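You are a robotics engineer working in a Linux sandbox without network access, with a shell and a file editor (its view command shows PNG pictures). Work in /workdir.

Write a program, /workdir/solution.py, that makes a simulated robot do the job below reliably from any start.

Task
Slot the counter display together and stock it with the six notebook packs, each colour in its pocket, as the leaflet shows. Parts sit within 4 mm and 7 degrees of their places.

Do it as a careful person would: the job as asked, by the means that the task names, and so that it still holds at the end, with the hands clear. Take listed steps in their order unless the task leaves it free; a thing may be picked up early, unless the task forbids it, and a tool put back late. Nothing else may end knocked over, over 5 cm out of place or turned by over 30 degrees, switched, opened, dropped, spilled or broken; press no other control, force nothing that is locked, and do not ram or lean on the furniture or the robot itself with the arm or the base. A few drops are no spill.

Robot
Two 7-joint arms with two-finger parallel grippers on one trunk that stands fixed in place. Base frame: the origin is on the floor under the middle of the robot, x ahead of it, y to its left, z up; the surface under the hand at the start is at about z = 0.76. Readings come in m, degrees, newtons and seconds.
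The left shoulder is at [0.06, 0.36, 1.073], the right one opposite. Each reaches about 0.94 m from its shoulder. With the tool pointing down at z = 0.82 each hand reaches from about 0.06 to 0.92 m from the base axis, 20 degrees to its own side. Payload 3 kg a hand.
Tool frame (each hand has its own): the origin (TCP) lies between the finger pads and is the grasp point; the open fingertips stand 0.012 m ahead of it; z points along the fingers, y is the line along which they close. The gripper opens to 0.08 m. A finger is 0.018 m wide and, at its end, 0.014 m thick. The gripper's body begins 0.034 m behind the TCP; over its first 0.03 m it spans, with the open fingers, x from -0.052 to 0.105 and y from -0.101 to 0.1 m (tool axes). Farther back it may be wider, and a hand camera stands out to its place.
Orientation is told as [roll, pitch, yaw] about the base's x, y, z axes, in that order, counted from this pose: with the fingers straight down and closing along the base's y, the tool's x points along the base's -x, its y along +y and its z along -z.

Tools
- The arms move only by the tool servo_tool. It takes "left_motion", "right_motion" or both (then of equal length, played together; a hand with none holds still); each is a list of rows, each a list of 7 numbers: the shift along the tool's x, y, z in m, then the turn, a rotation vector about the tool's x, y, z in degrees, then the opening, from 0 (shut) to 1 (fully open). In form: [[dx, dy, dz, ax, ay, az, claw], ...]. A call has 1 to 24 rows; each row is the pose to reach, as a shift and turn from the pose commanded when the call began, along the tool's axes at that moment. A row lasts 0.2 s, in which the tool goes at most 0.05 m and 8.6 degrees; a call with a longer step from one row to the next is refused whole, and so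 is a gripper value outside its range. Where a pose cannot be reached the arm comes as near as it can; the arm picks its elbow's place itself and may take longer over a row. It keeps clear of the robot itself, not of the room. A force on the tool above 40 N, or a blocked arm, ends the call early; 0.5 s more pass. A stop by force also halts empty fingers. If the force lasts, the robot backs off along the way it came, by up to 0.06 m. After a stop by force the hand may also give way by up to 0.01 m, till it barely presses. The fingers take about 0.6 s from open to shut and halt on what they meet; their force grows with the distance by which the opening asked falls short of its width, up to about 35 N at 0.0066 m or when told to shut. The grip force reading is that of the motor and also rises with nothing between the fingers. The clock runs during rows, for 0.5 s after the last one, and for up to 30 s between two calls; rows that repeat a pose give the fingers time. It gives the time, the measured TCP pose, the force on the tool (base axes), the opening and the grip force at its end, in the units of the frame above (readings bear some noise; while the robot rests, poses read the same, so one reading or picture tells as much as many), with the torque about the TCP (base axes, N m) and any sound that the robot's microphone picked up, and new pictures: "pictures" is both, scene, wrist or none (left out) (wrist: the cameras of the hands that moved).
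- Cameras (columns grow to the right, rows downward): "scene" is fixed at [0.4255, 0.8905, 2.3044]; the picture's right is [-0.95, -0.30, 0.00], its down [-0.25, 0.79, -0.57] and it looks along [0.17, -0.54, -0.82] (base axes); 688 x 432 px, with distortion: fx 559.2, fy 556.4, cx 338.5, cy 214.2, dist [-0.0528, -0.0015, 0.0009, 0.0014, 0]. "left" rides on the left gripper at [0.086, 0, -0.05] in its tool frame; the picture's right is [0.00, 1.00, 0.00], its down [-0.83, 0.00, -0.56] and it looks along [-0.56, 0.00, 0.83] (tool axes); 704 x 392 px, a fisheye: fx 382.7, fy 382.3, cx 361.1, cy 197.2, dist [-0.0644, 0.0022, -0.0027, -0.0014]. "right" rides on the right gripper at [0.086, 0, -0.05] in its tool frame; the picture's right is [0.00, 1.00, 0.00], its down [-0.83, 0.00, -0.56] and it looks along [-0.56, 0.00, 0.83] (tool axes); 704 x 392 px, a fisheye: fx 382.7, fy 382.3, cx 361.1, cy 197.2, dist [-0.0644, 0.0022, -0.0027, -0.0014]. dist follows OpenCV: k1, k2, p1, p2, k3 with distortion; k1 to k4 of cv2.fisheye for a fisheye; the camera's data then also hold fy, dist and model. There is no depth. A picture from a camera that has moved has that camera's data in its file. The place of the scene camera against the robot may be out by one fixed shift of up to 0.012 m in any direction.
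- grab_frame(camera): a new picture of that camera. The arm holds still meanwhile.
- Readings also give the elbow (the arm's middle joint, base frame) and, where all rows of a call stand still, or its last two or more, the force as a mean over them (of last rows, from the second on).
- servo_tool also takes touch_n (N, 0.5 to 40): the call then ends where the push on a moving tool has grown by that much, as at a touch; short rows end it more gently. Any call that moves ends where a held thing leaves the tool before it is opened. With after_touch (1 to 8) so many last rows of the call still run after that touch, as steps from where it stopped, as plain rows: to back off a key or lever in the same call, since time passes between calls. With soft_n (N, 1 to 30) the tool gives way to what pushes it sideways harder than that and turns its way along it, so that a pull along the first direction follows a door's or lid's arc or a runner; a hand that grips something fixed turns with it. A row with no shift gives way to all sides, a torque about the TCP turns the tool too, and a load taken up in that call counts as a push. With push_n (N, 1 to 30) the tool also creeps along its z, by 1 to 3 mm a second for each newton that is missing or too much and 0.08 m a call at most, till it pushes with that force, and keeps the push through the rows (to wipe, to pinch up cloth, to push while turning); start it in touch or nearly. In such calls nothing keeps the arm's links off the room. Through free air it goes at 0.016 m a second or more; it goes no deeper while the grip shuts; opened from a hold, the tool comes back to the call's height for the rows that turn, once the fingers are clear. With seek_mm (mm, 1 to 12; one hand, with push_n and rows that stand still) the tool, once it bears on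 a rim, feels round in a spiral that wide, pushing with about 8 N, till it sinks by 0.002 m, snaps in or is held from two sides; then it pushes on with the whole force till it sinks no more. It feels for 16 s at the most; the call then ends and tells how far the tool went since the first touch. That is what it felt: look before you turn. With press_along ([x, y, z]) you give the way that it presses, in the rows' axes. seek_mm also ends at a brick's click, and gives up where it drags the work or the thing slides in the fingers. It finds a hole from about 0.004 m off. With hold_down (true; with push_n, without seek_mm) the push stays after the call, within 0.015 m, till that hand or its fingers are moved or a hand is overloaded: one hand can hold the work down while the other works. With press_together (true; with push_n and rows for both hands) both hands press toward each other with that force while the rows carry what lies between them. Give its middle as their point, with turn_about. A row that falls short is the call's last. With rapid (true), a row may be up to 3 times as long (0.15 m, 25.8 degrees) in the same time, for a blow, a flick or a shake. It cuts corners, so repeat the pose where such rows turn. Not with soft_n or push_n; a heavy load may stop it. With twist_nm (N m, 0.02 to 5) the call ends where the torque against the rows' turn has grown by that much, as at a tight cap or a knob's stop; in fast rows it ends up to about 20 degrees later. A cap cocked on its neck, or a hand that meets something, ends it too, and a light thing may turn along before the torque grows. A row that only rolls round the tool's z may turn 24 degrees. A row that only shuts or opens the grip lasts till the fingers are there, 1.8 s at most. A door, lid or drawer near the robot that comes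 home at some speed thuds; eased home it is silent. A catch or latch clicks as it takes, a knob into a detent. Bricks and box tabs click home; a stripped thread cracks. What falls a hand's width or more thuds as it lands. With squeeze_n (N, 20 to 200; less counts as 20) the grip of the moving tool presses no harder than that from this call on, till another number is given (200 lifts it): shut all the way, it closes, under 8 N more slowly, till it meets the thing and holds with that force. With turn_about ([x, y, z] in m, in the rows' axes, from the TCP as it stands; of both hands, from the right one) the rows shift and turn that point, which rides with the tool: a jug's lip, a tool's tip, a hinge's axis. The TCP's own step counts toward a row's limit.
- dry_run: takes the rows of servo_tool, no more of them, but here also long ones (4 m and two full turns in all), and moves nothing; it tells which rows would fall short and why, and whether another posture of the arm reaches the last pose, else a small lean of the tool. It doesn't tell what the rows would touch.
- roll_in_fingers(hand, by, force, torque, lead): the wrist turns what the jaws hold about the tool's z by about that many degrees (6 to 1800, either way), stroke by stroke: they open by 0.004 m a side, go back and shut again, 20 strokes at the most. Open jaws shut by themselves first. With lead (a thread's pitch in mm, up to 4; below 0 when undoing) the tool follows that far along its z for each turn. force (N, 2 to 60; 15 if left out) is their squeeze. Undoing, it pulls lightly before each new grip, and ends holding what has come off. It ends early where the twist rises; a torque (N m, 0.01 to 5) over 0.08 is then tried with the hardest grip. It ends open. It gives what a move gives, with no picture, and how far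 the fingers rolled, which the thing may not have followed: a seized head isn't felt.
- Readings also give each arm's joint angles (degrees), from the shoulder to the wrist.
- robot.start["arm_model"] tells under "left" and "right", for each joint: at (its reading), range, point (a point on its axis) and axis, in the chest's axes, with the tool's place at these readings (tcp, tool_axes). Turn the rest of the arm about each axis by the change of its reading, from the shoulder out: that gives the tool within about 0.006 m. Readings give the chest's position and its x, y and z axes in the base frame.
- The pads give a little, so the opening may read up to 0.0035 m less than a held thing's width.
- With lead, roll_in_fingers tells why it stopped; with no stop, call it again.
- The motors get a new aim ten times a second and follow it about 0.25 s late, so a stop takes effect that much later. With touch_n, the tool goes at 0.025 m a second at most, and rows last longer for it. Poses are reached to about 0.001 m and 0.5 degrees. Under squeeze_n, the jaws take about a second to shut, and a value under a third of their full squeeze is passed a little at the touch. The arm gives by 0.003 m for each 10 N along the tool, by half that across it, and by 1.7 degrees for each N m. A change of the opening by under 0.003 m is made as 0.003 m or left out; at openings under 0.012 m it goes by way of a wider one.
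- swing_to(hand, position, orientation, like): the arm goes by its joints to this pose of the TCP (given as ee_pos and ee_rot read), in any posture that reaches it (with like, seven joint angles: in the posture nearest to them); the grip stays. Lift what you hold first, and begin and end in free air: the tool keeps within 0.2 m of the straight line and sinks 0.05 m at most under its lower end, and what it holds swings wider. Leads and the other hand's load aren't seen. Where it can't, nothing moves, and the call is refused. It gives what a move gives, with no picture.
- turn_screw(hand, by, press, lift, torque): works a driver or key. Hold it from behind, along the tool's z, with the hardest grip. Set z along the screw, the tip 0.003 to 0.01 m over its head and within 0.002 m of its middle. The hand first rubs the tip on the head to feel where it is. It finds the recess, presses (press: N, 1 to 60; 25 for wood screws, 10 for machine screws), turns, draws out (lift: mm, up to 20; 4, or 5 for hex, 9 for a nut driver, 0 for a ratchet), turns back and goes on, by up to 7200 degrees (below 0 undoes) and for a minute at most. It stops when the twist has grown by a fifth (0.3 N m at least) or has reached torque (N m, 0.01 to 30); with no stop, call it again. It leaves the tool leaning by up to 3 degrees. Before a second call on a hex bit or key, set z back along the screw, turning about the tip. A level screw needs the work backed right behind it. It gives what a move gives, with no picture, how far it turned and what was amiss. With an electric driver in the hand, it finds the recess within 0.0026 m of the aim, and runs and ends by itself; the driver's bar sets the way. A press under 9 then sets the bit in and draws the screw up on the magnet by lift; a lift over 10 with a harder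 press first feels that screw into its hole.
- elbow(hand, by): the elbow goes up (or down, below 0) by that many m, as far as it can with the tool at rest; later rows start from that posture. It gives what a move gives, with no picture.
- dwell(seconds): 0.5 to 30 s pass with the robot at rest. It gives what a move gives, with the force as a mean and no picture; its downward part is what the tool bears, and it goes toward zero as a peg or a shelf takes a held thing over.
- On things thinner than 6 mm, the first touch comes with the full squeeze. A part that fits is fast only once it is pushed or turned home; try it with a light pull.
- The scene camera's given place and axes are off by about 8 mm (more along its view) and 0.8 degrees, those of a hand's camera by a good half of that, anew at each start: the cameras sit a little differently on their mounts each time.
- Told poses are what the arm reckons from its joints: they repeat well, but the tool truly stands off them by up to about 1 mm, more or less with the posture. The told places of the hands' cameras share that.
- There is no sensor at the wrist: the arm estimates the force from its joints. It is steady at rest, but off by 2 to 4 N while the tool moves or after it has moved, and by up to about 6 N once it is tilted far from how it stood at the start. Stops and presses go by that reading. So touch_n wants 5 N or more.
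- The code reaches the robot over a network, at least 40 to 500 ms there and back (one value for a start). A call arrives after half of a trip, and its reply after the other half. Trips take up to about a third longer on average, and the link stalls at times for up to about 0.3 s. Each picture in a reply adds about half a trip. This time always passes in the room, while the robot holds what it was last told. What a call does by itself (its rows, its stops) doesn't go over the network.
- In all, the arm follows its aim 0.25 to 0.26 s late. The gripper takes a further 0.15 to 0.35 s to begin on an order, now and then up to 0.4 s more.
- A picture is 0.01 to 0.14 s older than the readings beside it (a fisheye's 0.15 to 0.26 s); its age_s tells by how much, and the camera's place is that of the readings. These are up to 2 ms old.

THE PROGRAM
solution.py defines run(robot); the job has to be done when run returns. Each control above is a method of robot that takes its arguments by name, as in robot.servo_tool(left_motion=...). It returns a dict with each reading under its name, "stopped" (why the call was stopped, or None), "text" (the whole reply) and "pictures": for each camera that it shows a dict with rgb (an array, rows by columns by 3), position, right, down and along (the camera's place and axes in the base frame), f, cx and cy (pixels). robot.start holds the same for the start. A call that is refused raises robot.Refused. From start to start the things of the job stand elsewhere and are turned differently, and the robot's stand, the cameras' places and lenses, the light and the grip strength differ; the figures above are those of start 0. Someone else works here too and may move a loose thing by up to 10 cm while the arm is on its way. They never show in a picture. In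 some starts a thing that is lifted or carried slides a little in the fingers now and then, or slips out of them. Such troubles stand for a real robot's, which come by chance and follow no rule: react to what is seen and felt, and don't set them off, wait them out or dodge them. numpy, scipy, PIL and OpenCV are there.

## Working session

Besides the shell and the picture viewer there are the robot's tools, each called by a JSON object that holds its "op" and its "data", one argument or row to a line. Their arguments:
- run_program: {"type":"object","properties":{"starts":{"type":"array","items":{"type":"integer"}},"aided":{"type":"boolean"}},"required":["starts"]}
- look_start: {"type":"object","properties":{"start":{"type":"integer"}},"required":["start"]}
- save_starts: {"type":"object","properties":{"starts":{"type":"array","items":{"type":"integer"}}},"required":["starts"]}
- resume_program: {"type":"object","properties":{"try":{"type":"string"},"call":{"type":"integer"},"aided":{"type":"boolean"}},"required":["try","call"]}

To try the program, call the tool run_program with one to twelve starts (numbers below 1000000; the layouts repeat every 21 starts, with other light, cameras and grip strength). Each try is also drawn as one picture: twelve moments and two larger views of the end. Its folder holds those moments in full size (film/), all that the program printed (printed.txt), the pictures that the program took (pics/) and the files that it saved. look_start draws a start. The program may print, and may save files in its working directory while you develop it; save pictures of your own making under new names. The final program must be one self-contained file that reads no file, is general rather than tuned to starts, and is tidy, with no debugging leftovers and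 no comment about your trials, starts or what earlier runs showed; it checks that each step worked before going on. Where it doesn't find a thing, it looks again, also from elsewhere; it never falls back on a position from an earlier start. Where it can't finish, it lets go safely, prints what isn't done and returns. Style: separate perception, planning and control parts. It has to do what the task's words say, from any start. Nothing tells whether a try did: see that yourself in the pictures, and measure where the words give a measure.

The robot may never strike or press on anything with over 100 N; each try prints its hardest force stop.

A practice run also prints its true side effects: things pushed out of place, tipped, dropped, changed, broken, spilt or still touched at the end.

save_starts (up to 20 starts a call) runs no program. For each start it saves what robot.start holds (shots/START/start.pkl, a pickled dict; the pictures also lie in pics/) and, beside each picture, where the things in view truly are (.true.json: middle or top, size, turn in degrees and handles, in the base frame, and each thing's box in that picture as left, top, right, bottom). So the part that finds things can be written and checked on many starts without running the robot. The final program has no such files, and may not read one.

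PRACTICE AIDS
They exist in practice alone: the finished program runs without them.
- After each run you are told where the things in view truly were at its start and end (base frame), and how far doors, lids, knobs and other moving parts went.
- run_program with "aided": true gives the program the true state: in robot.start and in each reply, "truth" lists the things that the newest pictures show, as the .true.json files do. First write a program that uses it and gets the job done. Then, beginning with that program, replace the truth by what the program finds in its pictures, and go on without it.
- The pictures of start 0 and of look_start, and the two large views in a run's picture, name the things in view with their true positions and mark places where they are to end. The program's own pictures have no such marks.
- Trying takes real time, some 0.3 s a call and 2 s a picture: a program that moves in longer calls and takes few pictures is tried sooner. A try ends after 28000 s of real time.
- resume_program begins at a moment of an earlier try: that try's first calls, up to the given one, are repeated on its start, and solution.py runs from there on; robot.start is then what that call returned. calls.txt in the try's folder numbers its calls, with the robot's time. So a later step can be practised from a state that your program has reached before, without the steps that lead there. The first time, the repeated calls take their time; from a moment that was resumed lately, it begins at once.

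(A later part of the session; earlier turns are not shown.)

```bash
cd /workdir && sed -n 400,720p src/c_planning.py; cat src/d_control.py
```

```text
    """The ways to stand a riser or a pack on the table for a new grip: first those from which it can
    go to the goal, then those from which it can go to one of these."""
    turns = {"pack": [pose()], "low riser": [pose(), pose(pitch=90)],
             "tall riser": [pose(), pose(pitch=90), pose(roll=90)]}.get(part.kind, [])
    spots = [spot for spot in table_spots(np.array([0.5, 0, TABLE_Z]), (-0.45, 0.45)) if not yaw_of(spot)]
    rooms = clearance([Body("spot", np.eye(4), Shape().block(0.1, 0.1, 0.15))], spots, scene, 0.1)
    sides = np.array([spot[1, 3] for spot in spots])
    spots = [spots[np.argmax(np.where(side * sides > 0.1, rooms, -1) - 0.01 * np.abs(sides))] for side in SIDE.values()]
    places = [come_to_rest(part.shape, spot @ pose(yaw=yaw) @ turn @ pose(-part.shape.middle))
              for spot in spots for turn in turns for yaw in range(0, 180 if part.reversible else 360, 45)]
    stops = [Goal(part, place, scene) for place in places if room_for(part, place, scene)[0] >= 0.015]

    def grips(ways):
        return {(grasp.hand, grasp.grip.tobytes()): grasp.cost for grasp, _ in ways[::-1]}

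    offers, found = {stop: grips(stop.ways(all_grasps(part.kind), 0.003, APPROACH)) for stop in stops}, []
    wanted = grips(goal.ways(all_grasps(part.kind))) if stops else {}
    for _ in range(2):
        costs = {stop: min((cost + wanted[key] for key, cost in offer.items() if key in wanted), default=np.inf)
                 for stop, offer in offers.items() if stop not in found}
        level = sorted((stop for stop in costs if costs[stop] < np.inf), key=costs.get)
        wanted = {key: cost + costs[stop] for stop in level[::-1] for key, cost in offers[stop].items()}
        found += level
    return found


MEETINGS = np.array([pose((x, y, z), yaw, pitch, roll) for x in (0.45, 0.55, 0.68) for y in (0, 0.13, -0.13)
                     for z in (0.93, 1.02, 1.12) for yaw in both_ways(0, 30) for pitch in both_ways(0, 25)
                     for roll in both_ways(0, 20)])


def meetings(giver, takers, scene):
    """The ways in which one hand can offer its part so that the other gets one of the takers' grasps:
    each as that grasp and the part's pose."""
    part = giver.part
    giving = [body for back in (0, 0.04) for body in hand_bodies(backed_off(giver.grip, back), giver.gape)]
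    wrist = apply(giver.grip, (0, 0, -WRIST_TO_TCP))
    takers = [grasp for grasp in takers if grasp.hand != giver.hand
              and np.linalg.norm(apply(grasp.grip, (0, 0, -WRIST_TO_TCP)) - wrist) > WRISTS_APART]
    takers = with_room(takers, np.eye(4), giving, (0, 0.035, STAND_OFF), HANDS_APART, HANDS_APART + 0.006)
    for taker in takers[:6] + takers[6::1 + len(takers) // 14]:
        grips = {grasp.hand: grasp.grip for grasp in (giver, taker)}
        across = unit(apply(grips["left"], (0, 0, -WRIST_TO_TCP)) - apply(grips["right"], (0, 0, -WRIST_TO_TCP)))
        up = -grips["left"][:3, 2] - grips["right"][:3, 2] + 0.05 * grips["left"][:3, 0] + 0.04 * grips["right"][:3, 0]
        up = unit(up - (up @ across) * across)
        frame = pose((giver.grip + taker.grip)[:3, 3] / 2)
        frame[:3, :3] = np.transpose([np.cross(across, up), across, up])
        places = MEETINGS @ inverse(frame)
        able, strain = np.ones(len(places), bool), 3 * places[:, 2, 3] + 2 * np.abs(places[:, 1, 3])
        for hand, back in itertools.product(HANDS, (0, STAND_OFF)):
            tools = backed_off(places @ grips[hand], back)
            arm = Wrist(hand, tools)
            able &= reaches(hand, tools) & (tilt_of(tools) < 100)
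            strain += (tilt_of(tools) / 70) ** 2 + ((arm.bend - 70) / 70) ** 2 + (arm.twist / TWIST_SPAN) ** 4
        movers = [Body(part.kind, np.eye(4)), *giving, *hand_bodies(backed_off(taker.grip, 0.03), FULL_OPENING)]
        places = places[able][np.argsort(strain[able])[:60]]
        places = places[clearance(movers, places, [*scene, TABLE]) >= 0.05]
        if len(places):
            yield taker.changed(part=part), places[0]


def relays(giver, takers, scene):
    """The meetings after which the first hand can take the part back with one of the takers' grasps."""
    firm = [grasp for grasp in all_grasps(giver.part.kind) if grasp.depth > 0.02]
    return (meeting for meeting in meetings(giver, firm, scene) if any(meetings(meeting[0], takers, scene)))


def cautious_steps(distance, narrows):
    """Steps along a way; they are shortest round the depths at which something may be met."""
    depths = np.linspace(0, distance, int(np.ceil(max(distance, 0) / 0.0011)) + 1)[1:]
    near = np.abs(depths[:, None] - narrows).min(1) < 0.0045
    return depths[near | (np.arange(len(depths))[::-1] % 3 == 0)]


POST_LEAN, POST_INSET = 8.0, 0.003


def post_corner(hand):
    """Toward which corner of its hole a post is led: the back one on the hand's own side."""
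    return np.array([-SIDE[hand], 1.0, 0])


def entering_pose(kind, place, hand):
    """How a part goes down toward its place: a panel with its back corner first, a post leaning
    with one corner well inside the hole, and a part for a pocket a little off the back wall."""
    if kind == "panel":
        corner = pose((0.07, 0, 0))
        return place @ corner @ pose(pitch=2.5) @ inverse(corner)
    if kind == "post":
        way = post_corner(hand)
        corner = pose(place[:3, 3] + way * POST_SIDE / 2)
        return corner @ step_pose([*-way * POST_INSET, *np.cross(EZ, way) * POST_LEAN]) @ inverse(corner) @ place
    return pose((0, -0.0015 * (kind in POCKETED), 0)) @ place


def plan_true_up(post, place, scene, hands):
    """A wide grasp round the top of a leaning post, were it upright, that closes along its lean."""
    closing = np.argmax(np.abs((inverse(place) @ post.pose)[:2, 2]))
    options = [grasp.changed(width=0.032) for grasp in all_grasps("post")
               if grasp.hand in hands and abs(grasp.grip[closing, 1]) > 0.9 and grasp.grip[2, 3] > POST_LENGTH - 0.02]
    return next(iter(usable(options, place, scene, (0, STAND_OFF))), None)


def looking_pose(target, bearing, distance, dip=CAMERA_DIP, tilt=0.0):
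    """The tool's pose whose camera sees the target from that far, along that bearing and dip."""
    tool = tool_pose((0, 0, 0), bearing, -tilt)
    ray = pose(yaw=bearing, pitch=dip)[:3, 0]
    return pose(target - distance * ray - apply(tool, CAMERA_IN_TOOL)) @ tool


def plan_lookout(hand, target, bearings, scene, keep_off=(), distances=(0.24, 0.28, 0.32, 0.36, 0.4, 0.45),
                 slants=((45, 0), (35, 12), (60, 0))):
    """Where an empty hand can stand to see the target: near to it, and along a liked bearing."""
    options = itertools.product(enumerate(bearings), enumerate(distances), enumerate(slants))
    movers = hand_movers(FULL_OPENING)
    for (_, bearing), (_, distance), (_, slant) in sorted(options, key=lambda o: sum(rank for rank, _ in o)):
        tool = looking_pose(target, bearing, distance, *slant)
        if (reaches(hand, tool) and tool[2, 3] > TABLE_Z + 0.06 and clearance(movers, tool, scene)[0] >= 0.03
                and clearance(movers, tool, keep_off, 0.08)[0] >= 0.07):
            return tool
    return None


TABLE_FRONT = 0.39                              # no thing is set down nearer than this
SITE_X, SITE_YAW = 0.53, -90.0
SITE_SHIFT, SITE_TURN = 0.018, 6.0              # how near to the site is near enough
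TURNING_ROOM = 0.055                            # the plinth is turned this much nearer, away from the racks


def plan_site(plinth, scene):
    """Where the display is to be built: facing the robot, in reach of both hands, clear of the racks."""
    sites = [pose((SITE_X, y, TABLE_Z), SITE_YAW) for y in np.arange(-0.12, 0.121, 0.01)]
    deep = Body("plinth", pose((0, 0.05, 0)), Shape().block(*plinth.shape.size[:2] + (0, 0.1), PLINTH_TOP))
    room = clearance([deep], sites, scene, 0.06)
    return sites[int(np.argmax(room - 0.2 * np.abs([site[1, 3] for site in sites])))]


def turn_to(place, goal):
    return wrap(yaw_of(goal) - yaw_of(place))


def swept_by(plinth, site):
    """The room that the plinth takes on its way to the site, and with the fingertips that turn it there."""
    shift, turn = site[:3, 3] - plinth.pose[:3, 3], turn_to(plinth.pose, site)
    wide = Shape().block(*plinth.shape.size[:2] + 0.04 * (abs(turn) > SITE_TURN), PLINTH_TOP)
    return ([Body("plinth", pose(shift * share) @ plinth.pose) for share in np.linspace(0, 1, 6)]
            + [Body("plinth", site @ pose(yaw=-turn * share), wide) for share in np.linspace(0, 1, 2 + int(abs(turn) / 12))])


def leading(flags):
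    """How many of the flags are set, from the first one on."""
    return int(np.argmin(np.r_[flags, False]))


def free_run(hand, tools, scene):
    """The first of these poses, as far as the shut hand and its arm have reach and room."""
    tools = np.array(tools)
    free = (clearance(hand_movers(0.0), tools, scene, 0.01) >= 0.008) & (arm_room(hand, tools, scene) >= 0.01)
    return tools[:leading(reaches(hand, tools) & free)]


def plan_drag(plinth, site, scene):
    """Fingertips on the plinth's leading rim draw it toward the site; it lags a little behind them.
    Returns the hand and its poses."""
    shift = 1.06 * (site[:3, 3] - plinth.pose[:3, 3])
    heading, rim = unit(shift @ plinth.pose[:3, :3]), plinth.shape.size[:2] / 2 - 0.017
    point = apply(plinth.pose, heading / np.max(np.abs(heading[:2]) / rim) + (PLINTH_TOP + FINGER_TIP) * EZ)
    runs = [(hand, free_run(hand, [tool_pose(point + shift * share, yaw * SIDE[hand])
                                   for share in np.linspace(0, 1, 20)], scene))
            for hand, yaw in itertools.product(HANDS, (-90, -45, -135, 0))]
    return max(((hand, run) for hand, run in runs if len(run) > 3), default=None,
               key=lambda option: len(option[1]) - Wrist(option[0], option[1][0]).stretch)


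def plan_carry(plinth, site, scene):
    """Both hands take the plinth between their shut fingertips, and turn and slide it toward the site as far as they
    can. At its long sides they keep apart by pushing near opposite corners, which serves only to turn it.
    Returns each hand's poses, which begin and end clear of the plinth, and its last pose."""
    turn, half, shift = turn_to(plinth.pose, site), plinth.shape.size / 2, site[:3, 3] - plinth.pose[:3, 3]
    places = np.array([pose(shift * min(1, share * max(1, abs(turn) / 30))) @ plinth.pose @ pose(yaw=turn * share)
                       for share in np.linspace(0, 1, 3 + int(abs(turn) / 3 + np.linalg.norm(shift) / 0.01))])

    def hold(hand, out, lever):
        point, options = out * half + np.sign(turn) * lever * np.cross(EZ, out) + (0.014 + FINGER_TIP) * EZ, []
        for yaw in range(0, 360, 30):
            finger = np.abs(out @ pose(yaw=yaw)[:3, :3]) @ (0.009, 0.016, 0)
            pressing, clear = (places @ tool_pose(point + out * (finger + gap), yaw) for gap in (-0.005, 0.011))
            options.append((min(len(free_run(hand, tools, scene)) for tools in (pressing, clear)), pressing, clear))
        return max(options, key=lambda option: option[0] + SIDE[hand] * option[1][option[0] // 2, 1, 0])

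    plans, holds = [], [(EX, 0), (EX, 0.04), (EX, 0.07)] + [(EY, 0.085), (EY, 0.11)] * bool(abs(turn) >= SITE_TURN)
    for (out, lever), sign in itertools.product(holds, (1, -1)):
        counts, pressing, clear = zip(*(hold(hand, sign * SIDE[hand] * out, lever) for hand in HANDS))
        count = min(*counts, leading(arms_apart(*pressing) >= ARMS_APART))
        if count >= 3 and pressing[0][0, 1, 3] > pressing[1][0, 1, 3]:
            paths = [[off[0], on[0], *on[:count], on[count - 1], off[count - 1]] for on, off in zip(pressing, clear)]
            plans.append((dict(zip(HANDS, paths)), places[count - 1]))
    return max(plans, key=lambda plan: len(plan[0]["left"]), default=None)


def plan_touch(part, shifts, scene):
    """A hand and its poses, to draw the part through these shifts with a fingertip on its leading half."""
    for lead in (0.02, 0.035, 0):
        over = part.middle + lead * unit(shifts[-1, :3, 3]) + 0.3 * EZ
        shares = [free_share(point, (point - 0.6 * EZ)[None], part, 0.003)[0]
                  for point in over + 0.007 * np.array([EX, EY, -EX, -EY])]
        if max(shares) == 1:
            continue
        top = over + (FINGER_TIP - 0.6 * min(shares) - 0.003) * EZ
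        for hand, tilt, yaw in itertools.product(sorted(HANDS, key=lambda hand: -SIDE[hand] * top[1]),
                                                 (0, 15, 30), range(0, 360, 30)):
            path = shifts @ tool_pose(top, yaw, -tilt)
            if len(free_run(hand, path, scene)) == len(path):
                return hand, path
    return None


def plan_nudge(part, scene, handy):
    """A part that cannot be gripped where it lies is drawn to a place where it is handy, along a way
    on which it does not tip over. Returns the hand and its poses."""
    others, flat = [body for body in scene if body is not part], come_to_rest(part.shape, part.pose)
    size, least = part.shape.size, min(0.008, room_for(part, part.pose, others)[0] - 0.001)
    ways = [pose(yaw=yaw)[:3, :3] @ flat[:3, np.argmin(np.abs(flat[2, :3]) - size)] for yaw in range(0, 360, 30)]
    ways = [way for way in ways if np.max(np.abs(way @ flat[:3, :3]) / size) * (np.abs(flat[2, :3]) @ size) < 0.62]
    for distance, way in itertools.product((0.02, 0.04, 0.06, 0.08, 0.11, 0.14, 0.18, 0.23), ways):
        shifts, moved = np.array([pose(way * distance * share) for share in np.linspace(0, 1, 11)]), copy.copy(part)
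        moved.pose = shifts[-1] @ flat
        if (moved.middle[0] >= TABLE_FRONT and room_for(part, shifts @ part.pose, others).min() >= least
                and room_for(part, moved.pose, others)[0] >= 0.008):
            plan = plan_touch(part, shifts, others)
            if plan and handy(moved, others):
                return plan
    return None


ROLL_LEAN, ROLL_PRESS = 20.0, 0.008             # of the finger that rolls a pack up, and how far it aims into the pack


def plan_roll(part, scene):
    """A pack that lies flat is too wide for the fingers. One fingertip presses on a long edge of it, near
    a corner, and rolls it up onto that side. Returns the hand, its poses and the pack's last pose."""
    width, thickness, length = part.shape.size
    others, plans = [body for body in scene if body is not part] + [TABLE], []
    if part.kind != "pack" or abs(part.pose[2, 1]) < np.cos(np.radians(6)):
        return None
    up, angles = part.pose[:3, 1] * np.sign(part.pose[2, 1]), np.linspace(0, 84, 22)
    for out, end, yaw in itertools.product((part.pose[:3, 0], -part.pose[:3, 0]), (-1, 1), (0, 180)):
        edge = pose(part.middle + (out * width - up * thickness) / 2)
        edge[:3, :3] = np.transpose([out, np.cross(up, out), up])
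        places = np.array([edge @ pose(pitch=angle) @ inverse(edge) @ part.pose for angle in (*angles, 90)])
        over = pose((0, end * (length / 2 + FULL_OPENING / 2 - 0.002 - 0.011 * (not yaw)), 0))
        finger = pose(pitch=ROLL_LEAN) @ tool_pose((0.009, 0, FINGER_TIP), yaw)

        def tool(angle, press):
            corner = pose(pitch=angle)[:3, 2] * (thickness - press)
            return edge @ over @ pose(corner - 0.008 * pose(pitch=max(angle, ROLL_LEAN))[:3, 0]) @ finger

        touching = np.array([tool(angle, 0) for angle in angles])
        free = [raised(touching[0], 0.05), pose(0.02 * out) @ touching[-1], pose(0.02 * out + 0.06 * EZ) @ touching[-1]]
        tools = np.concatenate([touching, free])
        room = min(clearance(hand_movers(FULL_OPENING), tools, others, 0.02).min(), room_for(part, places[1:], others).min() + 0.006)
        path = [tool(angle, ROLL_PRESS * np.interp(angle, (10, 45, 75), (1, 0.4, 0.2))) for angle in angles]
        plans += [(room - 0.02 * Wrist(hand, touching[0]).stretch, hand, [touching[0], *path, free[1]], places[-1]) for hand in HANDS
                  if room >= 0.001 and reaches(hand, tools).all() and arm_room(hand, tools, others).min() >= 0.005]
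    return max(plans, key=lambda plan: plan[0])[1:] if plans else None


def table_spots(near, span):
    """Places on the strip of table in front of the racks, the nearest first."""
    spots = [pose((x, y, TABLE_Z), yaw) for x in np.arange(TABLE_FRONT, 0.6, 0.025) for y in np.arange(*span, 0.025)
             for yaw in (0, 90) if (y > span[0] + 0.04 if yaw else x > TABLE_FRONT + 0.02)]
    return sorted(spots, key=lambda spot: np.linalg.norm(spot[:3, 3] - near))


def plan_aside(hold, held, scene):
    """A free spot for a part that is held in that pose, with its lowest face on the table."""
    level = come_to_rest(hold.part.shape, held)
    middle = apply(level, hold.part.shape.middle)
    places = np.array(table_spots(middle, (-0.6, 0.6))) @ pose((-middle[0], -middle[1], -TABLE_Z)) @ level
    rooms = room_for(hold.part, places, scene)
    return next((place for margin in (0.055, 0.02) for place in places[rooms >= margin]
                 if usable([hold], place, scene)), None)


SMALL_PULL, SMALL_TURN = 0.04, 20.0             # well short of putting a rack out of place


def plan_pull(rack, home, scene):
    """Where a rack is to be drawn so that its parts can be taken. The board rack goes back to its
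    home later; the others stay, and are drawn only a little."""
    base, origin, yaw = rack[0], home[:3, 3], yaw_of(home)
    if base.kind == "post stand":
        way = unit((SHOULDER["left" if origin[1] > 0 else "right"] - origin) * (1, 1, 0))
        turn = np.clip(wrap(np.degrees(np.arctan2(way[1], way[0])) + 90 - yaw, 180), -SMALL_TURN, SMALL_TURN)
        places = (pose(origin + way * SMALL_PULL * shift, yaw + turn * share)
                  for shift in (1, 0.75, 0.5) for share in (1, 0.5, 0))
    else:
        pulls = np.arange(0.025, 0.24, 0.01) if base.kind == "board rack" else (0.03, SMALL_PULL)
        places = (home @ pose((0, -pull, 0)) for spare in (0.03, 0.012, 0.002) for pull in pulls
                  if all_handy(rack, home @ pose((0, spare - pull, 0)), scene))
    place = next((place for place in places if room_for(base, place, scene)[0] >= 0.008
                  and plan_handle(rack, place, scene)), base.pose)
    distance, angle = gap_between(base.pose, place)
    return place if distance > 0.005 or angle > 4 else None


def all_handy(rack, place, scene):
    """Whether the rack's parts could be taken from straight above, were it at that place."""
    motion = place @ inverse(rack[0].pose)
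    return all(usable([grasp for grasp in plain_grasps(part.kind) if tilt_of(grasp.grip) < 1], motion @ as_gripped(part), scene)
               for part in rack[1:])


def plan_handle(rack, place, scene):
    """The foremost part by which the rack can be slid to that place, and the grasp for it."""
    for part in sorted(rack[1:], key=lambda part: part.middle[0]):
        options = ways_to_take(part, plain_grasps(part.kind), [*scene, *rack])
        for grasp in usable(options, place @ inverse(rack[0].pose) @ as_gripped(part), scene):
            return grasp.changed(part=part)
    return None


# ======================================================================================
# CONTROL
# ======================================================================================

GIVE = 0.0004                                   # of an arm, for each newton
PLAIN_POSTURE = [30, -30, 0, 140, 0, 65, 30]


class Trouble(Exception):
    """A step did not go as planned."""


class FellShort(Trouble):
    """A hand came only near to its goal."""


class Arms:
    """Moves the arms through poses of the base frame, and keeps their latest readings."""

    ROWS = 22

    def __init__(self, robot):
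        self.robot, self.state = robot, robot.start
        self.aim = {hand: self.tool(hand) for hand in HANDS}
        self.claw = {hand: min(1.0, self.opening(hand) / FULL_OPENING) for hand in HANDS}
        self.gripping = set()

    def call(self, control, **arguments):
        try:
            return getattr(self.robot, control)(**arguments)
        except self.robot.Refused as refusal:
            raise Trouble(f"the robot refused: {refusal}") from refusal

    def tool(self, hand):
        roll, pitch, yaw = self.state[f"{hand}_ee_rot"]
        return pose(self.state[f"{hand}_ee_pos"], yaw, pitch, roll) @ DOWN

    def opening(self, hand):
        return self.state[f"{hand}_gripper_width"]

    def force(self, hand):
        return np.array(self.state[f"{hand}_contact_force"])

    def holds(self, hand):
        """Whether something keeps the fingers wider apart than they were told."""
        return self.opening(hand) > self.claw[hand] * FULL_OPENING + 0.0018

    def picture(self, hand):
        return self.call("grab_frame", camera=hand)["pictures"][hand]

    def play(self, pieces, **options):
        motions = {f"{hand}_motion": [[*pose_step(inverse(self.aim[hand]) @ tool).tolist(), self.claw[hand]]
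                                      for tool in piece] for hand, piece in pieces.items()}
        self.state = self.call("servo_tool", **motions, **options)
        for hand, piece in pieces.items():
            self.aim[hand] = self.tool(hand) if self.state["stopped"] else piece[-1]

    def follow(self, paths, **options):
        """Takes each hand through its poses, one row each. Returns why it stopped early, if so."""
        for first in range(0, max(map(len, paths.values())), self.ROWS):
            self.play({hand: path[first:first + self.ROWS] for hand, path in paths.items()}, **options)
            for hand in self.gripping:
                if not self.holds(hand):
                    raise Trouble(f"the {hand} hand has lost what it held")
            if self.state["stopped"]:
                return self.state["stopped"]
        return None

    def travel(self, hand, path):
        """A move through free air."""
        stopped = self.follow({hand: path})
        distance, angle = gap_between(self.tool(hand), path[-1])
        if not stopped and (distance > 0.002 or angle > 1):
            self.aim[hand] = self.tool(hand)
            stopped = self.follow({hand: leg(hand, self.aim[hand], path[-1]) + path[-1:]})
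            distance, angle = gap_between(self.tool(hand), path[-1])
        if stopped:
            raise Trouble(f"the {hand} hand was {stopped}")
        if distance > 0.008 or angle > 3:
            self.aim[hand] = self.tool(hand)
            raise FellShort(f"the {hand} hand fell short of its goal")
        self.aim[hand] = blend(self.aim[hand], self.tool(hand), 0.3)

    def straight(self, hand, goal, step=0.03):
        self.travel(hand, leg(hand, self.aim[hand], goal, step))

    def wound_up(self, hand):
        """Whether the elbow has wandered off to one side."""
        return not -80 < self.state[f"{hand}_joint angles"][2] < 25

    def unwind(self, hand, tool):
        """Takes up the plain posture for this pose; the hand may swing wide meanwhile."""
        turn = Rotation.from_matrix((tool @ DOWN)[:3, :3]).as_euler("xyz", degrees=True)
        self.state = self.call("swing_to", hand=hand, position=tool[:3, 3].tolist(), orientation=turn.tolist(),
                               like=PLAIN_POSTURE)
        self.aim[hand] = self.tool(hand) if self.state["stopped"] else tool

    def settle(self, hand, goal, point, tolerance=0.0003):
        """Goes to the pose, then trims it till a point of the tool's frame reads as in place."""
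        self.straight(hand, goal, 0.015)
        for _ in range(3):
            miss = apply(goal, point) - apply(self.tool(hand), point)
            if np.linalg.norm(miss) < tolerance:
                break
            self.follow({hand: [pose(0.8 * miss) @ self.aim[hand]] * 2})

    def probe(self, hand, shifts, newtons=8.0):
        """Moves through shifts from the present aim till the tool touches. Tells whether it did."""
        return self.follow({hand: [pose(shift) @ self.aim[hand] for shift in shifts]}, touch_n=newtons) is not None

    def wiggle(self, hand, frame, width):
        """Presses down lightly while the tool sways along and about the axes of a level frame."""
        phases = np.linspace(0, 2 * np.pi, self.ROWS + 1)[1:]
        sways = [pose((0.5 * width * np.sin(3 * phase), width * np.sin(2 * phase), 0), 200 * width * np.sin(3 * phase))
                 for phase in phases]
        self.follow({hand: [frame @ sway @ inverse(frame) @ self.aim[hand] for sway in sways]},
                    push_n=7, press_along=(-self.aim[hand][2, :3]).tolist())
        self.aim[hand] = raised(self.tool(hand), -GIVE * max(0, self.force(hand)[2]))

    def draw(self, hand, shifts, newtons):
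        """Presses down on what the hand touches while it makes these shifts."""
        path = [pose(shift) @ self.aim[hand] for shift in shifts]
        self.follow({hand: path[:1] * 2 + path}, push_n=newtons, press_along=(-self.aim[hand][2, :3]).tolist())
        self.aim[hand] = self.tool(hand)

    def set_opening(self, hand, width, squeeze=200):
        claw = float(np.clip(width / FULL_OPENING, 0, 1))
        if claw != self.claw[hand]:
            self.claw[hand] = claw
            self.play({hand: [self.aim[hand]] * 2}, squeeze_n=squeeze)
```

```bash
cd /workdir && sed -n 1,400p src/e_job.py
```

```text
# ======================================================================================
# JOB
# ======================================================================================

REST = {hand: tool_pose((0.38, 0.57 * SIDE[hand], 1.06)) for hand in HANDS}
SURVEYS = (
    (("left", (0.4, 0.22, 1.12), 0, 0), ("left", (0.6, 0.25, 1.12), 0, 0),
     ("right", (0.4, -0.2, 1.12), 0, 0), ("right", (0.62, -0.2, 1.13), -25, 0),
     ("right", (0.74, -0.4, 1.13), 10, -10)),
    (("left", (0.42, 0.45, 1.15), -50, 0), ("left", (0.66, 0.3, 1.15), -90, 0),
     ("left", (0.42, 0.15, 1.15), 30, 0), ("right", (0.42, -0.15, 1.15), -30, 0),
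     ("right", (0.45, -0.5, 1.15), 40, 0), ("right", (0.72, -0.2, 1.15), -40, -10)),
)
ATTEMPTS = 7
OFFSETS = np.array([(0, 0, 0), (0, -1, 0), (0, 1.2, 0), (1, 0, 0), (-1, 0, 0), (0, -1.8, 0), (0, 2, 0)]) / 1000    # of the tries at a place
SEATED = 0.007                                  # a part this near to its floor is past all narrows


class Handling:
    """Moves the hands among the things on the table: looks, takes, hands over and puts down."""

    def __init__(self, robot):
        self.arms, self.table = Arms(robot), Table()
        self.held = {}                  # hand: the grasp that it has made

    # ---- Moving and looking

    def view(self, hand):
        arms = self.arms
        return View(arms.picture(hand), hand, self.table.mounts[hand],
                    {h: arms.tool(h) for h in HANDS}, {h: arms.opening(h) for h in HANDS})

    def movers(self, hand):
        return hand_movers(self.arms.opening(hand), self.held.get(hand))

    def hand_at(self, hand):
        """The hand and its load, where they are now."""
        bodies = self.movers(hand)
        move_bodies(bodies, self.arms.aim[hand])
        return bodies

    def loaded_hand(self, hand):
        return self.hand_at(hand) if hand in self.held else []

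    def go(self, hand, goal, make_way=True):
        """Takes a hand and its load along a free route; an idle hand in the way goes to rest first."""
        other = OTHER[hand]
        path, room = route(hand, self.arms.aim[hand], goal, self.movers(hand), self.table.scene() + self.loaded_hand(other))
        if room < -0.002:
            raise Trouble(f"there is no free way for the {hand} hand")
        if make_way and other not in self.held:
            if clearance(self.movers(hand), path, self.hand_at(other), 0.08).min() < 0.065:
                self.rest(other)
        self.arms.travel(hand, path)

    def rest(self, hand, afresh=False):
        with suppress(FellShort):
            self.go(hand, REST[hand], make_way=False)
        if afresh or self.arms.wound_up(hand):
            self.arms.unwind(hand, REST[hand])

    def lower(self, hand, distance, newtons=8.0, narrows=()):
        """Goes down that far, gently at first, at last and past the narrows, which are given as depths.
        Returns how much of the way is left."""
        start = self.arms.tool(hand)[2, 3]
        self.arms.probe(hand, np.outer(cautious_steps(distance, [0.003, *narrows, distance - 0.003]), -EZ), newtons)
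        return distance - (start - self.arms.tool(hand)[2, 3])

    def look_from(self, hand, tool):
        self.arms.set_opening(hand, FULL_OPENING)
        with suppress(FellShort):
            self.go(hand, tool)
        return self.view(hand)

    def lookout(self, hand, target, bearings, **options):
        """Where an empty hand can see the target from. Its bearings count toward the other side."""
        return plan_lookout(hand, target, [-SIDE[hand] * bearing for bearing in bearings],
                            self.table.scene(), self.loaded_hand(OTHER[hand]), **options)

    def look_at(self, hand, target, bearings, **options):
        tool = self.lookout(hand, target, bearings, **options)
        if tool is None:
            raise Trouble(f"the {hand} hand finds no place to look from")
        return self.look_from(hand, tool)

    def look_round(self, target):
        """Views of the table round the target, from high up and from one side after another."""
        near = "left" if target[1] > 0 else "right"
        for hand, bearing in ((near, 130), (near, 65), (near, 0), (OTHER[near], 50), (OTHER[near], 105), (near, -55)):
            tool = self.lookout(hand, np.array([*target[:2], TABLE_Z + 0.03]), (bearing, bearing - 20, bearing + 20),
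                                distances=(0.38, 0.44, 0.5), slants=((65, 0), (52, 0)))
            if tool is not None and hand not in self.held:
                if OTHER[hand] not in self.held:
                    self.rest(OTHER[hand])
                yield self.look_from(hand, tool)

    def survey(self):
        views = []
        for hand in HANDS:
            self.arms.straight(hand, raised(self.arms.aim[hand], 1.12 - self.arms.aim[hand][2, 3]))
        for stations in SURVEYS:
            for hand in HANDS:
                self.arms.straight(OTHER[hand], raised(REST[OTHER[hand]], 0.06), 0.045)
                for _, position, yaw, pitch in (station for station in stations if station[0] == hand):
                    self.arms.straight(hand, tool_pose(position, yaw, pitch), 0.045)
                    views.append(self.view(hand))
            missing = self.table.read(views)
            if missing is None:
                return
        raise Trouble(f"the {missing} was not found")

    def locate(self, body, views, span=0.012):
        """Makes sure of the place of the body and its group from these views, or else from further ones."""
        group = self.table.group_of(body)
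        if self.table.confirm(views, group, span, [body for hand in self.held for body in self.hand_at(hand)[2:]]):
            return
        if group in self.table.loose:
            self.search_for(body)
            return
        views = []
        for view in self.look_round(group[0].middle):
            views.append(view)
            if self.table.find_again(views, group):
                return
        raise Trouble(f"the {group[0].name} is lost")

    def search_for(self, part):
        """Looks for a part that is not where it was: round that place first, then farther off."""
        self.table.lose(part)
        views = []
        for shift in ((0, 0, 0), (-0.12, 0.14, 0), (-0.12, -0.14, 0), (0.16, 0, 0)):
            target, views = part.middle + shift, views[:2]
            for count, view in enumerate(self.look_round(target), 1):
                views.append(view)
                if count == 4 and self.table.find_lost(views, part, target):
                    return
            if len(views) > 1 and self.table.find_lost(views, part, target):
                return
        raise Trouble(f"the {part.name} is lost")

    # ---- Taking and putting down

    def take(self, plan, name):
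        """Grips a part. The plan gives the grasp, with its part, for things as they stand now."""
        for _ in range(6):
            grasp = plan()
            if grasp is None:
                raise Trouble(f"the {name} cannot be gripped where it is")
            hand, part, tool = grasp.hand, grasp.part, as_gripped(grasp.part) @ grasp.grip
            views = [self.look_from(hand, within_reach(hand, backed_off(tool, STAND_OFF)))]
            stand_off = self.arms.aim[hand]
            self.locate(part, views)
            distance, angle = gap_between(tool, as_gripped(part) @ grasp.grip)
            if distance > 0.008 or angle > 5 or self.arms.aim[hand] is not stand_off:
                continue
            if part in self.table.racked and not self.table.measure_racked(views, part):
                self.search_for(part)
            elif ways_to_take(part, [grasp], self.table.scene(), least=0.0) and self.close_on(grasp, as_gripped(part)):
                return hand
        raise Trouble(f"the {name} could not be gripped")

    def close_on(self, grasp, place):
        """Goes in from the stand-off, rights the part to that pose, and grips. Fingers that take a thin
        part by its edges first feel for what it lies on."""
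        arms, hand, part, tool = self.arms, grasp.hand, grasp.part, place @ grasp.grip
        lean = ((part.pose - place) @ backed_off(grasp.grip, grasp.depth - FINGER_TIP))[:3, 3]
        steps = cautious_steps(grasp.depth + WAY_IN, [WAY_IN])
        part.snags.append(grasp.first_grip)
        arms.set_opening(hand, grasp.gape)
        arms.straight(hand, pose(lean) @ backed_off(tool, grasp.depth + WAY_IN), 0.015)
        if not arms.probe(hand, np.outer(steps, tool[:3, 2]) - np.outer(np.clip((steps - WAY_IN) / 0.009 - 0.4, 0, 1), lean)):
            part.pose = place
            arms.settle(hand, tool, np.zeros(3), 0.0006)
            if grasp.depth < PLATE and arms.probe(hand, np.outer(np.arange(1, 6) * 0.001, tool[:3, 2]), 6):
                arms.straight(hand, backed_off(arms.aim[hand], 0.0004))
            asked, squeeze = hold_for(part, grasp)
            arms.set_opening(hand, asked, squeeze)
            if max(asked + 0.002, grasp.width - 0.003) < arms.opening(hand) < grasp.width + 0.003:
                self.held[hand] = grasp
                arms.gripping.add(hand)
                part.snags.pop()
                return True
            arms.set_opening(hand, grasp.gape)
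        arms.straight(hand, within_reach(hand, backed_off(tool, STAND_OFF)), 0.015)
        return False

    def lift_out(self, hand):
        """A post that leans is wedged in its stand, and so it is set upright first."""
        arms, part = self.arms, self.held[hand].part
        part.homes.append(part.pose)
        self.table.remove(part)
        tool = within_reach(hand, stood_up(part.pose) @ inverse(part.pose) @ arms.aim[hand])
        part.pose = stood_up(part.pose)
        lifted = within_reach(hand, pose(way_out(part, tool, self.movers(hand), self.table.scene())) @ tool)
        arms.travel(hand, leg(hand, arms.aim[hand], tool, 0.003, 1.2) + [tool] + leg(hand, tool, lifted, 0.008))

    def let_go(self, hand):
        hold = self.held.pop(hand)
        self.arms.gripping.discard(hand)
        self.arms.set_opening(hand, hold.gape)
        with suppress(FellShort):
            self.arms.straight(hand, within_reach(hand, backed_off(self.arms.aim[hand], hold.depth + 0.018)), 0.012)

    def hand_over(self, giver, goal):
        """The other hand takes the part over, with a grasp that suits the goal or leads to one that does."""
        hold, taker = self.held[giver], OTHER[giver]
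        part = hold.part
        takers, scene = [grasp for grasp, _ in goal.ways(all_grasps(part.kind))], self.table.scene()
        meeting = next(itertools.chain(meetings(hold, takers, scene), relays(hold, takers, scene)), None)
        if meeting is None:
            raise Trouble(f"the {part.name} cannot be handed over")
        grasp, place = meeting
        self.rest(taker)
        self.go(giver, place @ hold.grip)
        for _ in range(3):
            part.pose = self.arms.tool(giver) @ inverse(hold.flat_grip)
            views = [self.look_from(taker, backed_off(part.pose @ grasp.grip, STAND_OFF)), self.view(giver)]
            before = part.pose
            if not self.table.measure_offered(views, part, self.arms.tool(giver)):
                raise Trouble(f"the {part.name} is not to be seen in the fingers")
            hold.grip = inverse(part.pose) @ self.arms.tool(giver)
            if gap_between(before @ grasp.grip, part.pose @ grasp.grip)[0] < 0.008 and self.close_on(grasp, part.pose):
                self.let_go(giver)
                self.rest(giver)
                return
        raise Trouble(f"the {part.name} could not be handed over")

    def pick(self, part, goal):
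        """Gets the part into a hand in a way that suits the goal. Returns that hand and the part's pose there."""
        table = self.table
        for _ in range(5):
            if not self.held:
                if [part] in table.loose and plan_pick(part, table.scene(), goal) is None:
                    self.nudge(part, lambda moved, others: plan_pick(moved, others, goal))
                self.lift_out(self.take(lambda: plan_pick(part, table.scene(), goal), part.name))
            (hand, hold), = self.held.items()
            for _, place in goal.ways([hold], least=0.0):
                return hand, place
            stops = (place for stop in plan_stops(part, goal, table.scene()) for _, place in stop.ways([hold], least=0.0))
            place = next(stops, None)
            if place is None:
                self.hand_over(hand, goal)
            else:
                self.put_down(hand, place)
        raise Trouble(f"the {part.name} is held the wrong way")

    def put_down(self, hand, place):
        hold = self.held[hand]
        self.go(hand, raised(place @ hold.grip, 0.035))
        self.lower(hand, 0.037)
        hold.part.pose = max((place @ turn for turn in turns_of(hold.part)), key=lambda turned: turned[2, 2].round(2))
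        self.table.loose.append([hold.part])
        self.let_go(hand)

    def put_aside(self, hand):
        """Puts what the hand holds on a free spot of the table, the way up that it is held."""
        hold = self.held[hand]
        held = self.arms.aim[hand] @ inverse(hold.grip)
        place = plan_aside(hold, held, self.table.scene())
        if place is None:
            raise Trouble(f"there is no room to put the {hold.part.name} down")
        self.put_down(hand, place)

    def free_hands(self):
        """After a step that went wrong: notes what has left the fingers, and takes empty hands into free air."""
        arms, table = self.arms, self.table
        for hand, hold in list(self.held.items()):
            if hold.part in table.scene():
                self.let_go(hand)
            elif not arms.holds(hand):
                del self.held[hand]
                arms.gripping.discard(hand)
                if not self.held:
                    hold.part.pose = arms.tool(hand) @ inverse(hold.grip)
                    table.lose(hold.part)
        for hand in HANDS:
            if hand not in self.held:
                with suppress(FellShort):
                    for tool in (backed_off(arms.aim[hand], 0.04), raised(backed_off(arms.aim[hand], 0.04), 0.03)):
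                        if tool[2, 3] < REST[hand][2, 3] + 0.1:
                            arms.straight(hand, within_reach(hand, tool), 0.015)

    # ---- Sliding things over the table

    def overlook(self, body):
        """A view of the whole of a thing on the table, from the nearer hand."""
        return self.look_at("left" if body.middle[1] > 0 else "right", body.middle, (25, 50, 0, 75),
                            distances=(0.3, 0.35, 0.4, 0.46), slants=((62, 0), (50, 0)))

    def hover(self, tools):
        """Brings shut hands over these poses. Two hands need their plain postures to come close together."""
        for hand in HANDS:
            if hand not in tools or len(tools) > 1:
                self.rest(hand, afresh=hand in tools)
        for hand, tool in tools.items():
            self.arms.set_opening(hand, 0)
            self.go(hand, raised(tool, 0.05), make_way=False)

    def rise_and_see(self, hands, body, place):
        """Lifts the hands off a thing that they were to slide to that place, and sees how far it came."""
        aim, group, start = self.arms.aim, self.table.group_of(body), body.pose
        self.arms.follow({hand: [raised(aim[hand], lift) for lift in (0.01, 0.04, 0.07)] for hand in hands})
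        aim.update({hand: self.arms.tool(hand) for hand in hands})
        place_bodies(group, place)
        views = [self.overlook(body)]
        self.table.track(views, group, start)
        self.locate(body, views)

    def drag(self, body, hand, tools, newtons):
        """Draws a thing over the table with shut fingertips on its top."""
        arms = self.arms
        self.hover({hand: tools[0]})
        arms.straight(hand, raised(tools[0], 0.008))
        touched = self.lower(hand, 0.016, 6) > 0.001
        start = arms.tool(hand)
        if touched:
            arms.draw(hand, [tool[:3, 3] - tools[0][:3, 3] for tool in tools], newtons)
        shift = pose((arms.tool(hand) - start)[:3, 3] * (1, 1, 0))
        self.rise_and_see([hand], body, come_to_rest(body.shape, shift @ body.pose))

    def roll_up(self, part, hand, path, place):
        """Rolls a pack that lies flat onto its side."""
        arms = self.arms
        self.rest(OTHER[hand])
        self.look_from(hand, raised(path[0], 0.05))
        arms.straight(hand, raised(path[0], 0.008))
        if self.lower(hand, 0.016, 6) > 0.001:
            arms.follow({hand: [raised(tool, (arms.tool(hand) - path[0])[2, 3]) for tool in path[1:2] * 2 + path[1:]]})
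        arms.straight(hand, raised(arms.aim[hand], 0.06), 0.015)
        part.homes += [part.pose, place]
        part.pose = place
        self.locate(part, [self.overlook(part)])

    def nudge(self, part, handy):
        """Draws a part to a place where it is handy. Tells whether there was a way to."""
        plan = plan_nudge(part, self.table.scene(), handy)
        if plan is not None:
            self.drag(part, *plan, 6)
        return plan is not None


class Job(Handling):
    """The leaflet's steps, and what has to be made ready for them."""

    def __init__(self, robot):
        super().__init__(robot)
        self.steps = leaflet()
        self.site, self.homes = None, {}

    # ---- Making room

    def frame_at_site(self):
        return [Body("plinth", self.site), *self.table.display[1:],
                *(Body(step.name, self.site @ step.place) for step in self.steps_left()
                  if step.name == "panel" or step.name in BOARD_HEIGHT)]

    def clear_away(self, zone):
        """Sets aside the risers that stand in the zone, or where they could not be gripped later."""
        table, frame, left = self.table, self.frame_at_site(), []

        def fine(riser, others):
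            place = next(step.place for step in self.steps if step.name == riser.kind)
            pocket = Goal(riser, self.site @ place, frame, POCKETED[riser.kind])
            return room_for(riser, riser.pose, zone)[0] >= 0.02 and plan_grasp(riser, others + frame, pocket) is not None

        def goals_for(riser):
            others = table.scene(without=[riser])
            low, high = sorted(rack[0].pose[1, 3] for rack in table.racks[:2])
            spots = table_spots(riser.middle, (low - 0.115, high + 0.25))
            rooms = room_for(riser, spots, [*others, *frame, *zone])
            for margin, (spot, room) in itertools.product((0.05, 0.025), zip(spots, rooms)):
                if room >= margin and fine(Body(riser.kind, spot), others):
                    yield Goal(riser, spot, others)

        for _ in range(12):
            risers = [part for part, in table.loose if "riser" in part.kind and part not in left
                      and not fine(part, table.scene(without=[part, *table.display]))]
            if not risers:
                return
            free = [riser for riser in risers if plan_grasp(riser, table.scene())]
            riser = max(free or risers, key=lambda body: body.middle[2])
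            if not free and riser.pose[2, 2] > 0.99 and self.nudge(riser, functools.partial(plan_grasp, least=0.008)):
                continue
            goals = itertools.tee(itertools.islice(goals_for(riser), 40))
            goal = next(itertools.chain((goal for goal in goals[0] if plan_grasp(riser, table.scene(), goal)), goals[1]), None)
            if goal is not None:
                self.put_down(*self.pick(riser, goal))
            elif room_for(riser, riser.pose, zone)[0] >= 0.005:
                left.append(riser)
            else:
                raise Trouble(f"there is no room for the {riser.name}")
        raise Trouble("the risers could not be set aside")

    def bring_plinth(self):
        """Turns the plinth to face the robot, and slides it to where both hands reach all of it."""
        table, plinth = self.table, self.table.display[0]
        self.site = plan_site(plinth, table.racked)
        for attempt in range(14):
```

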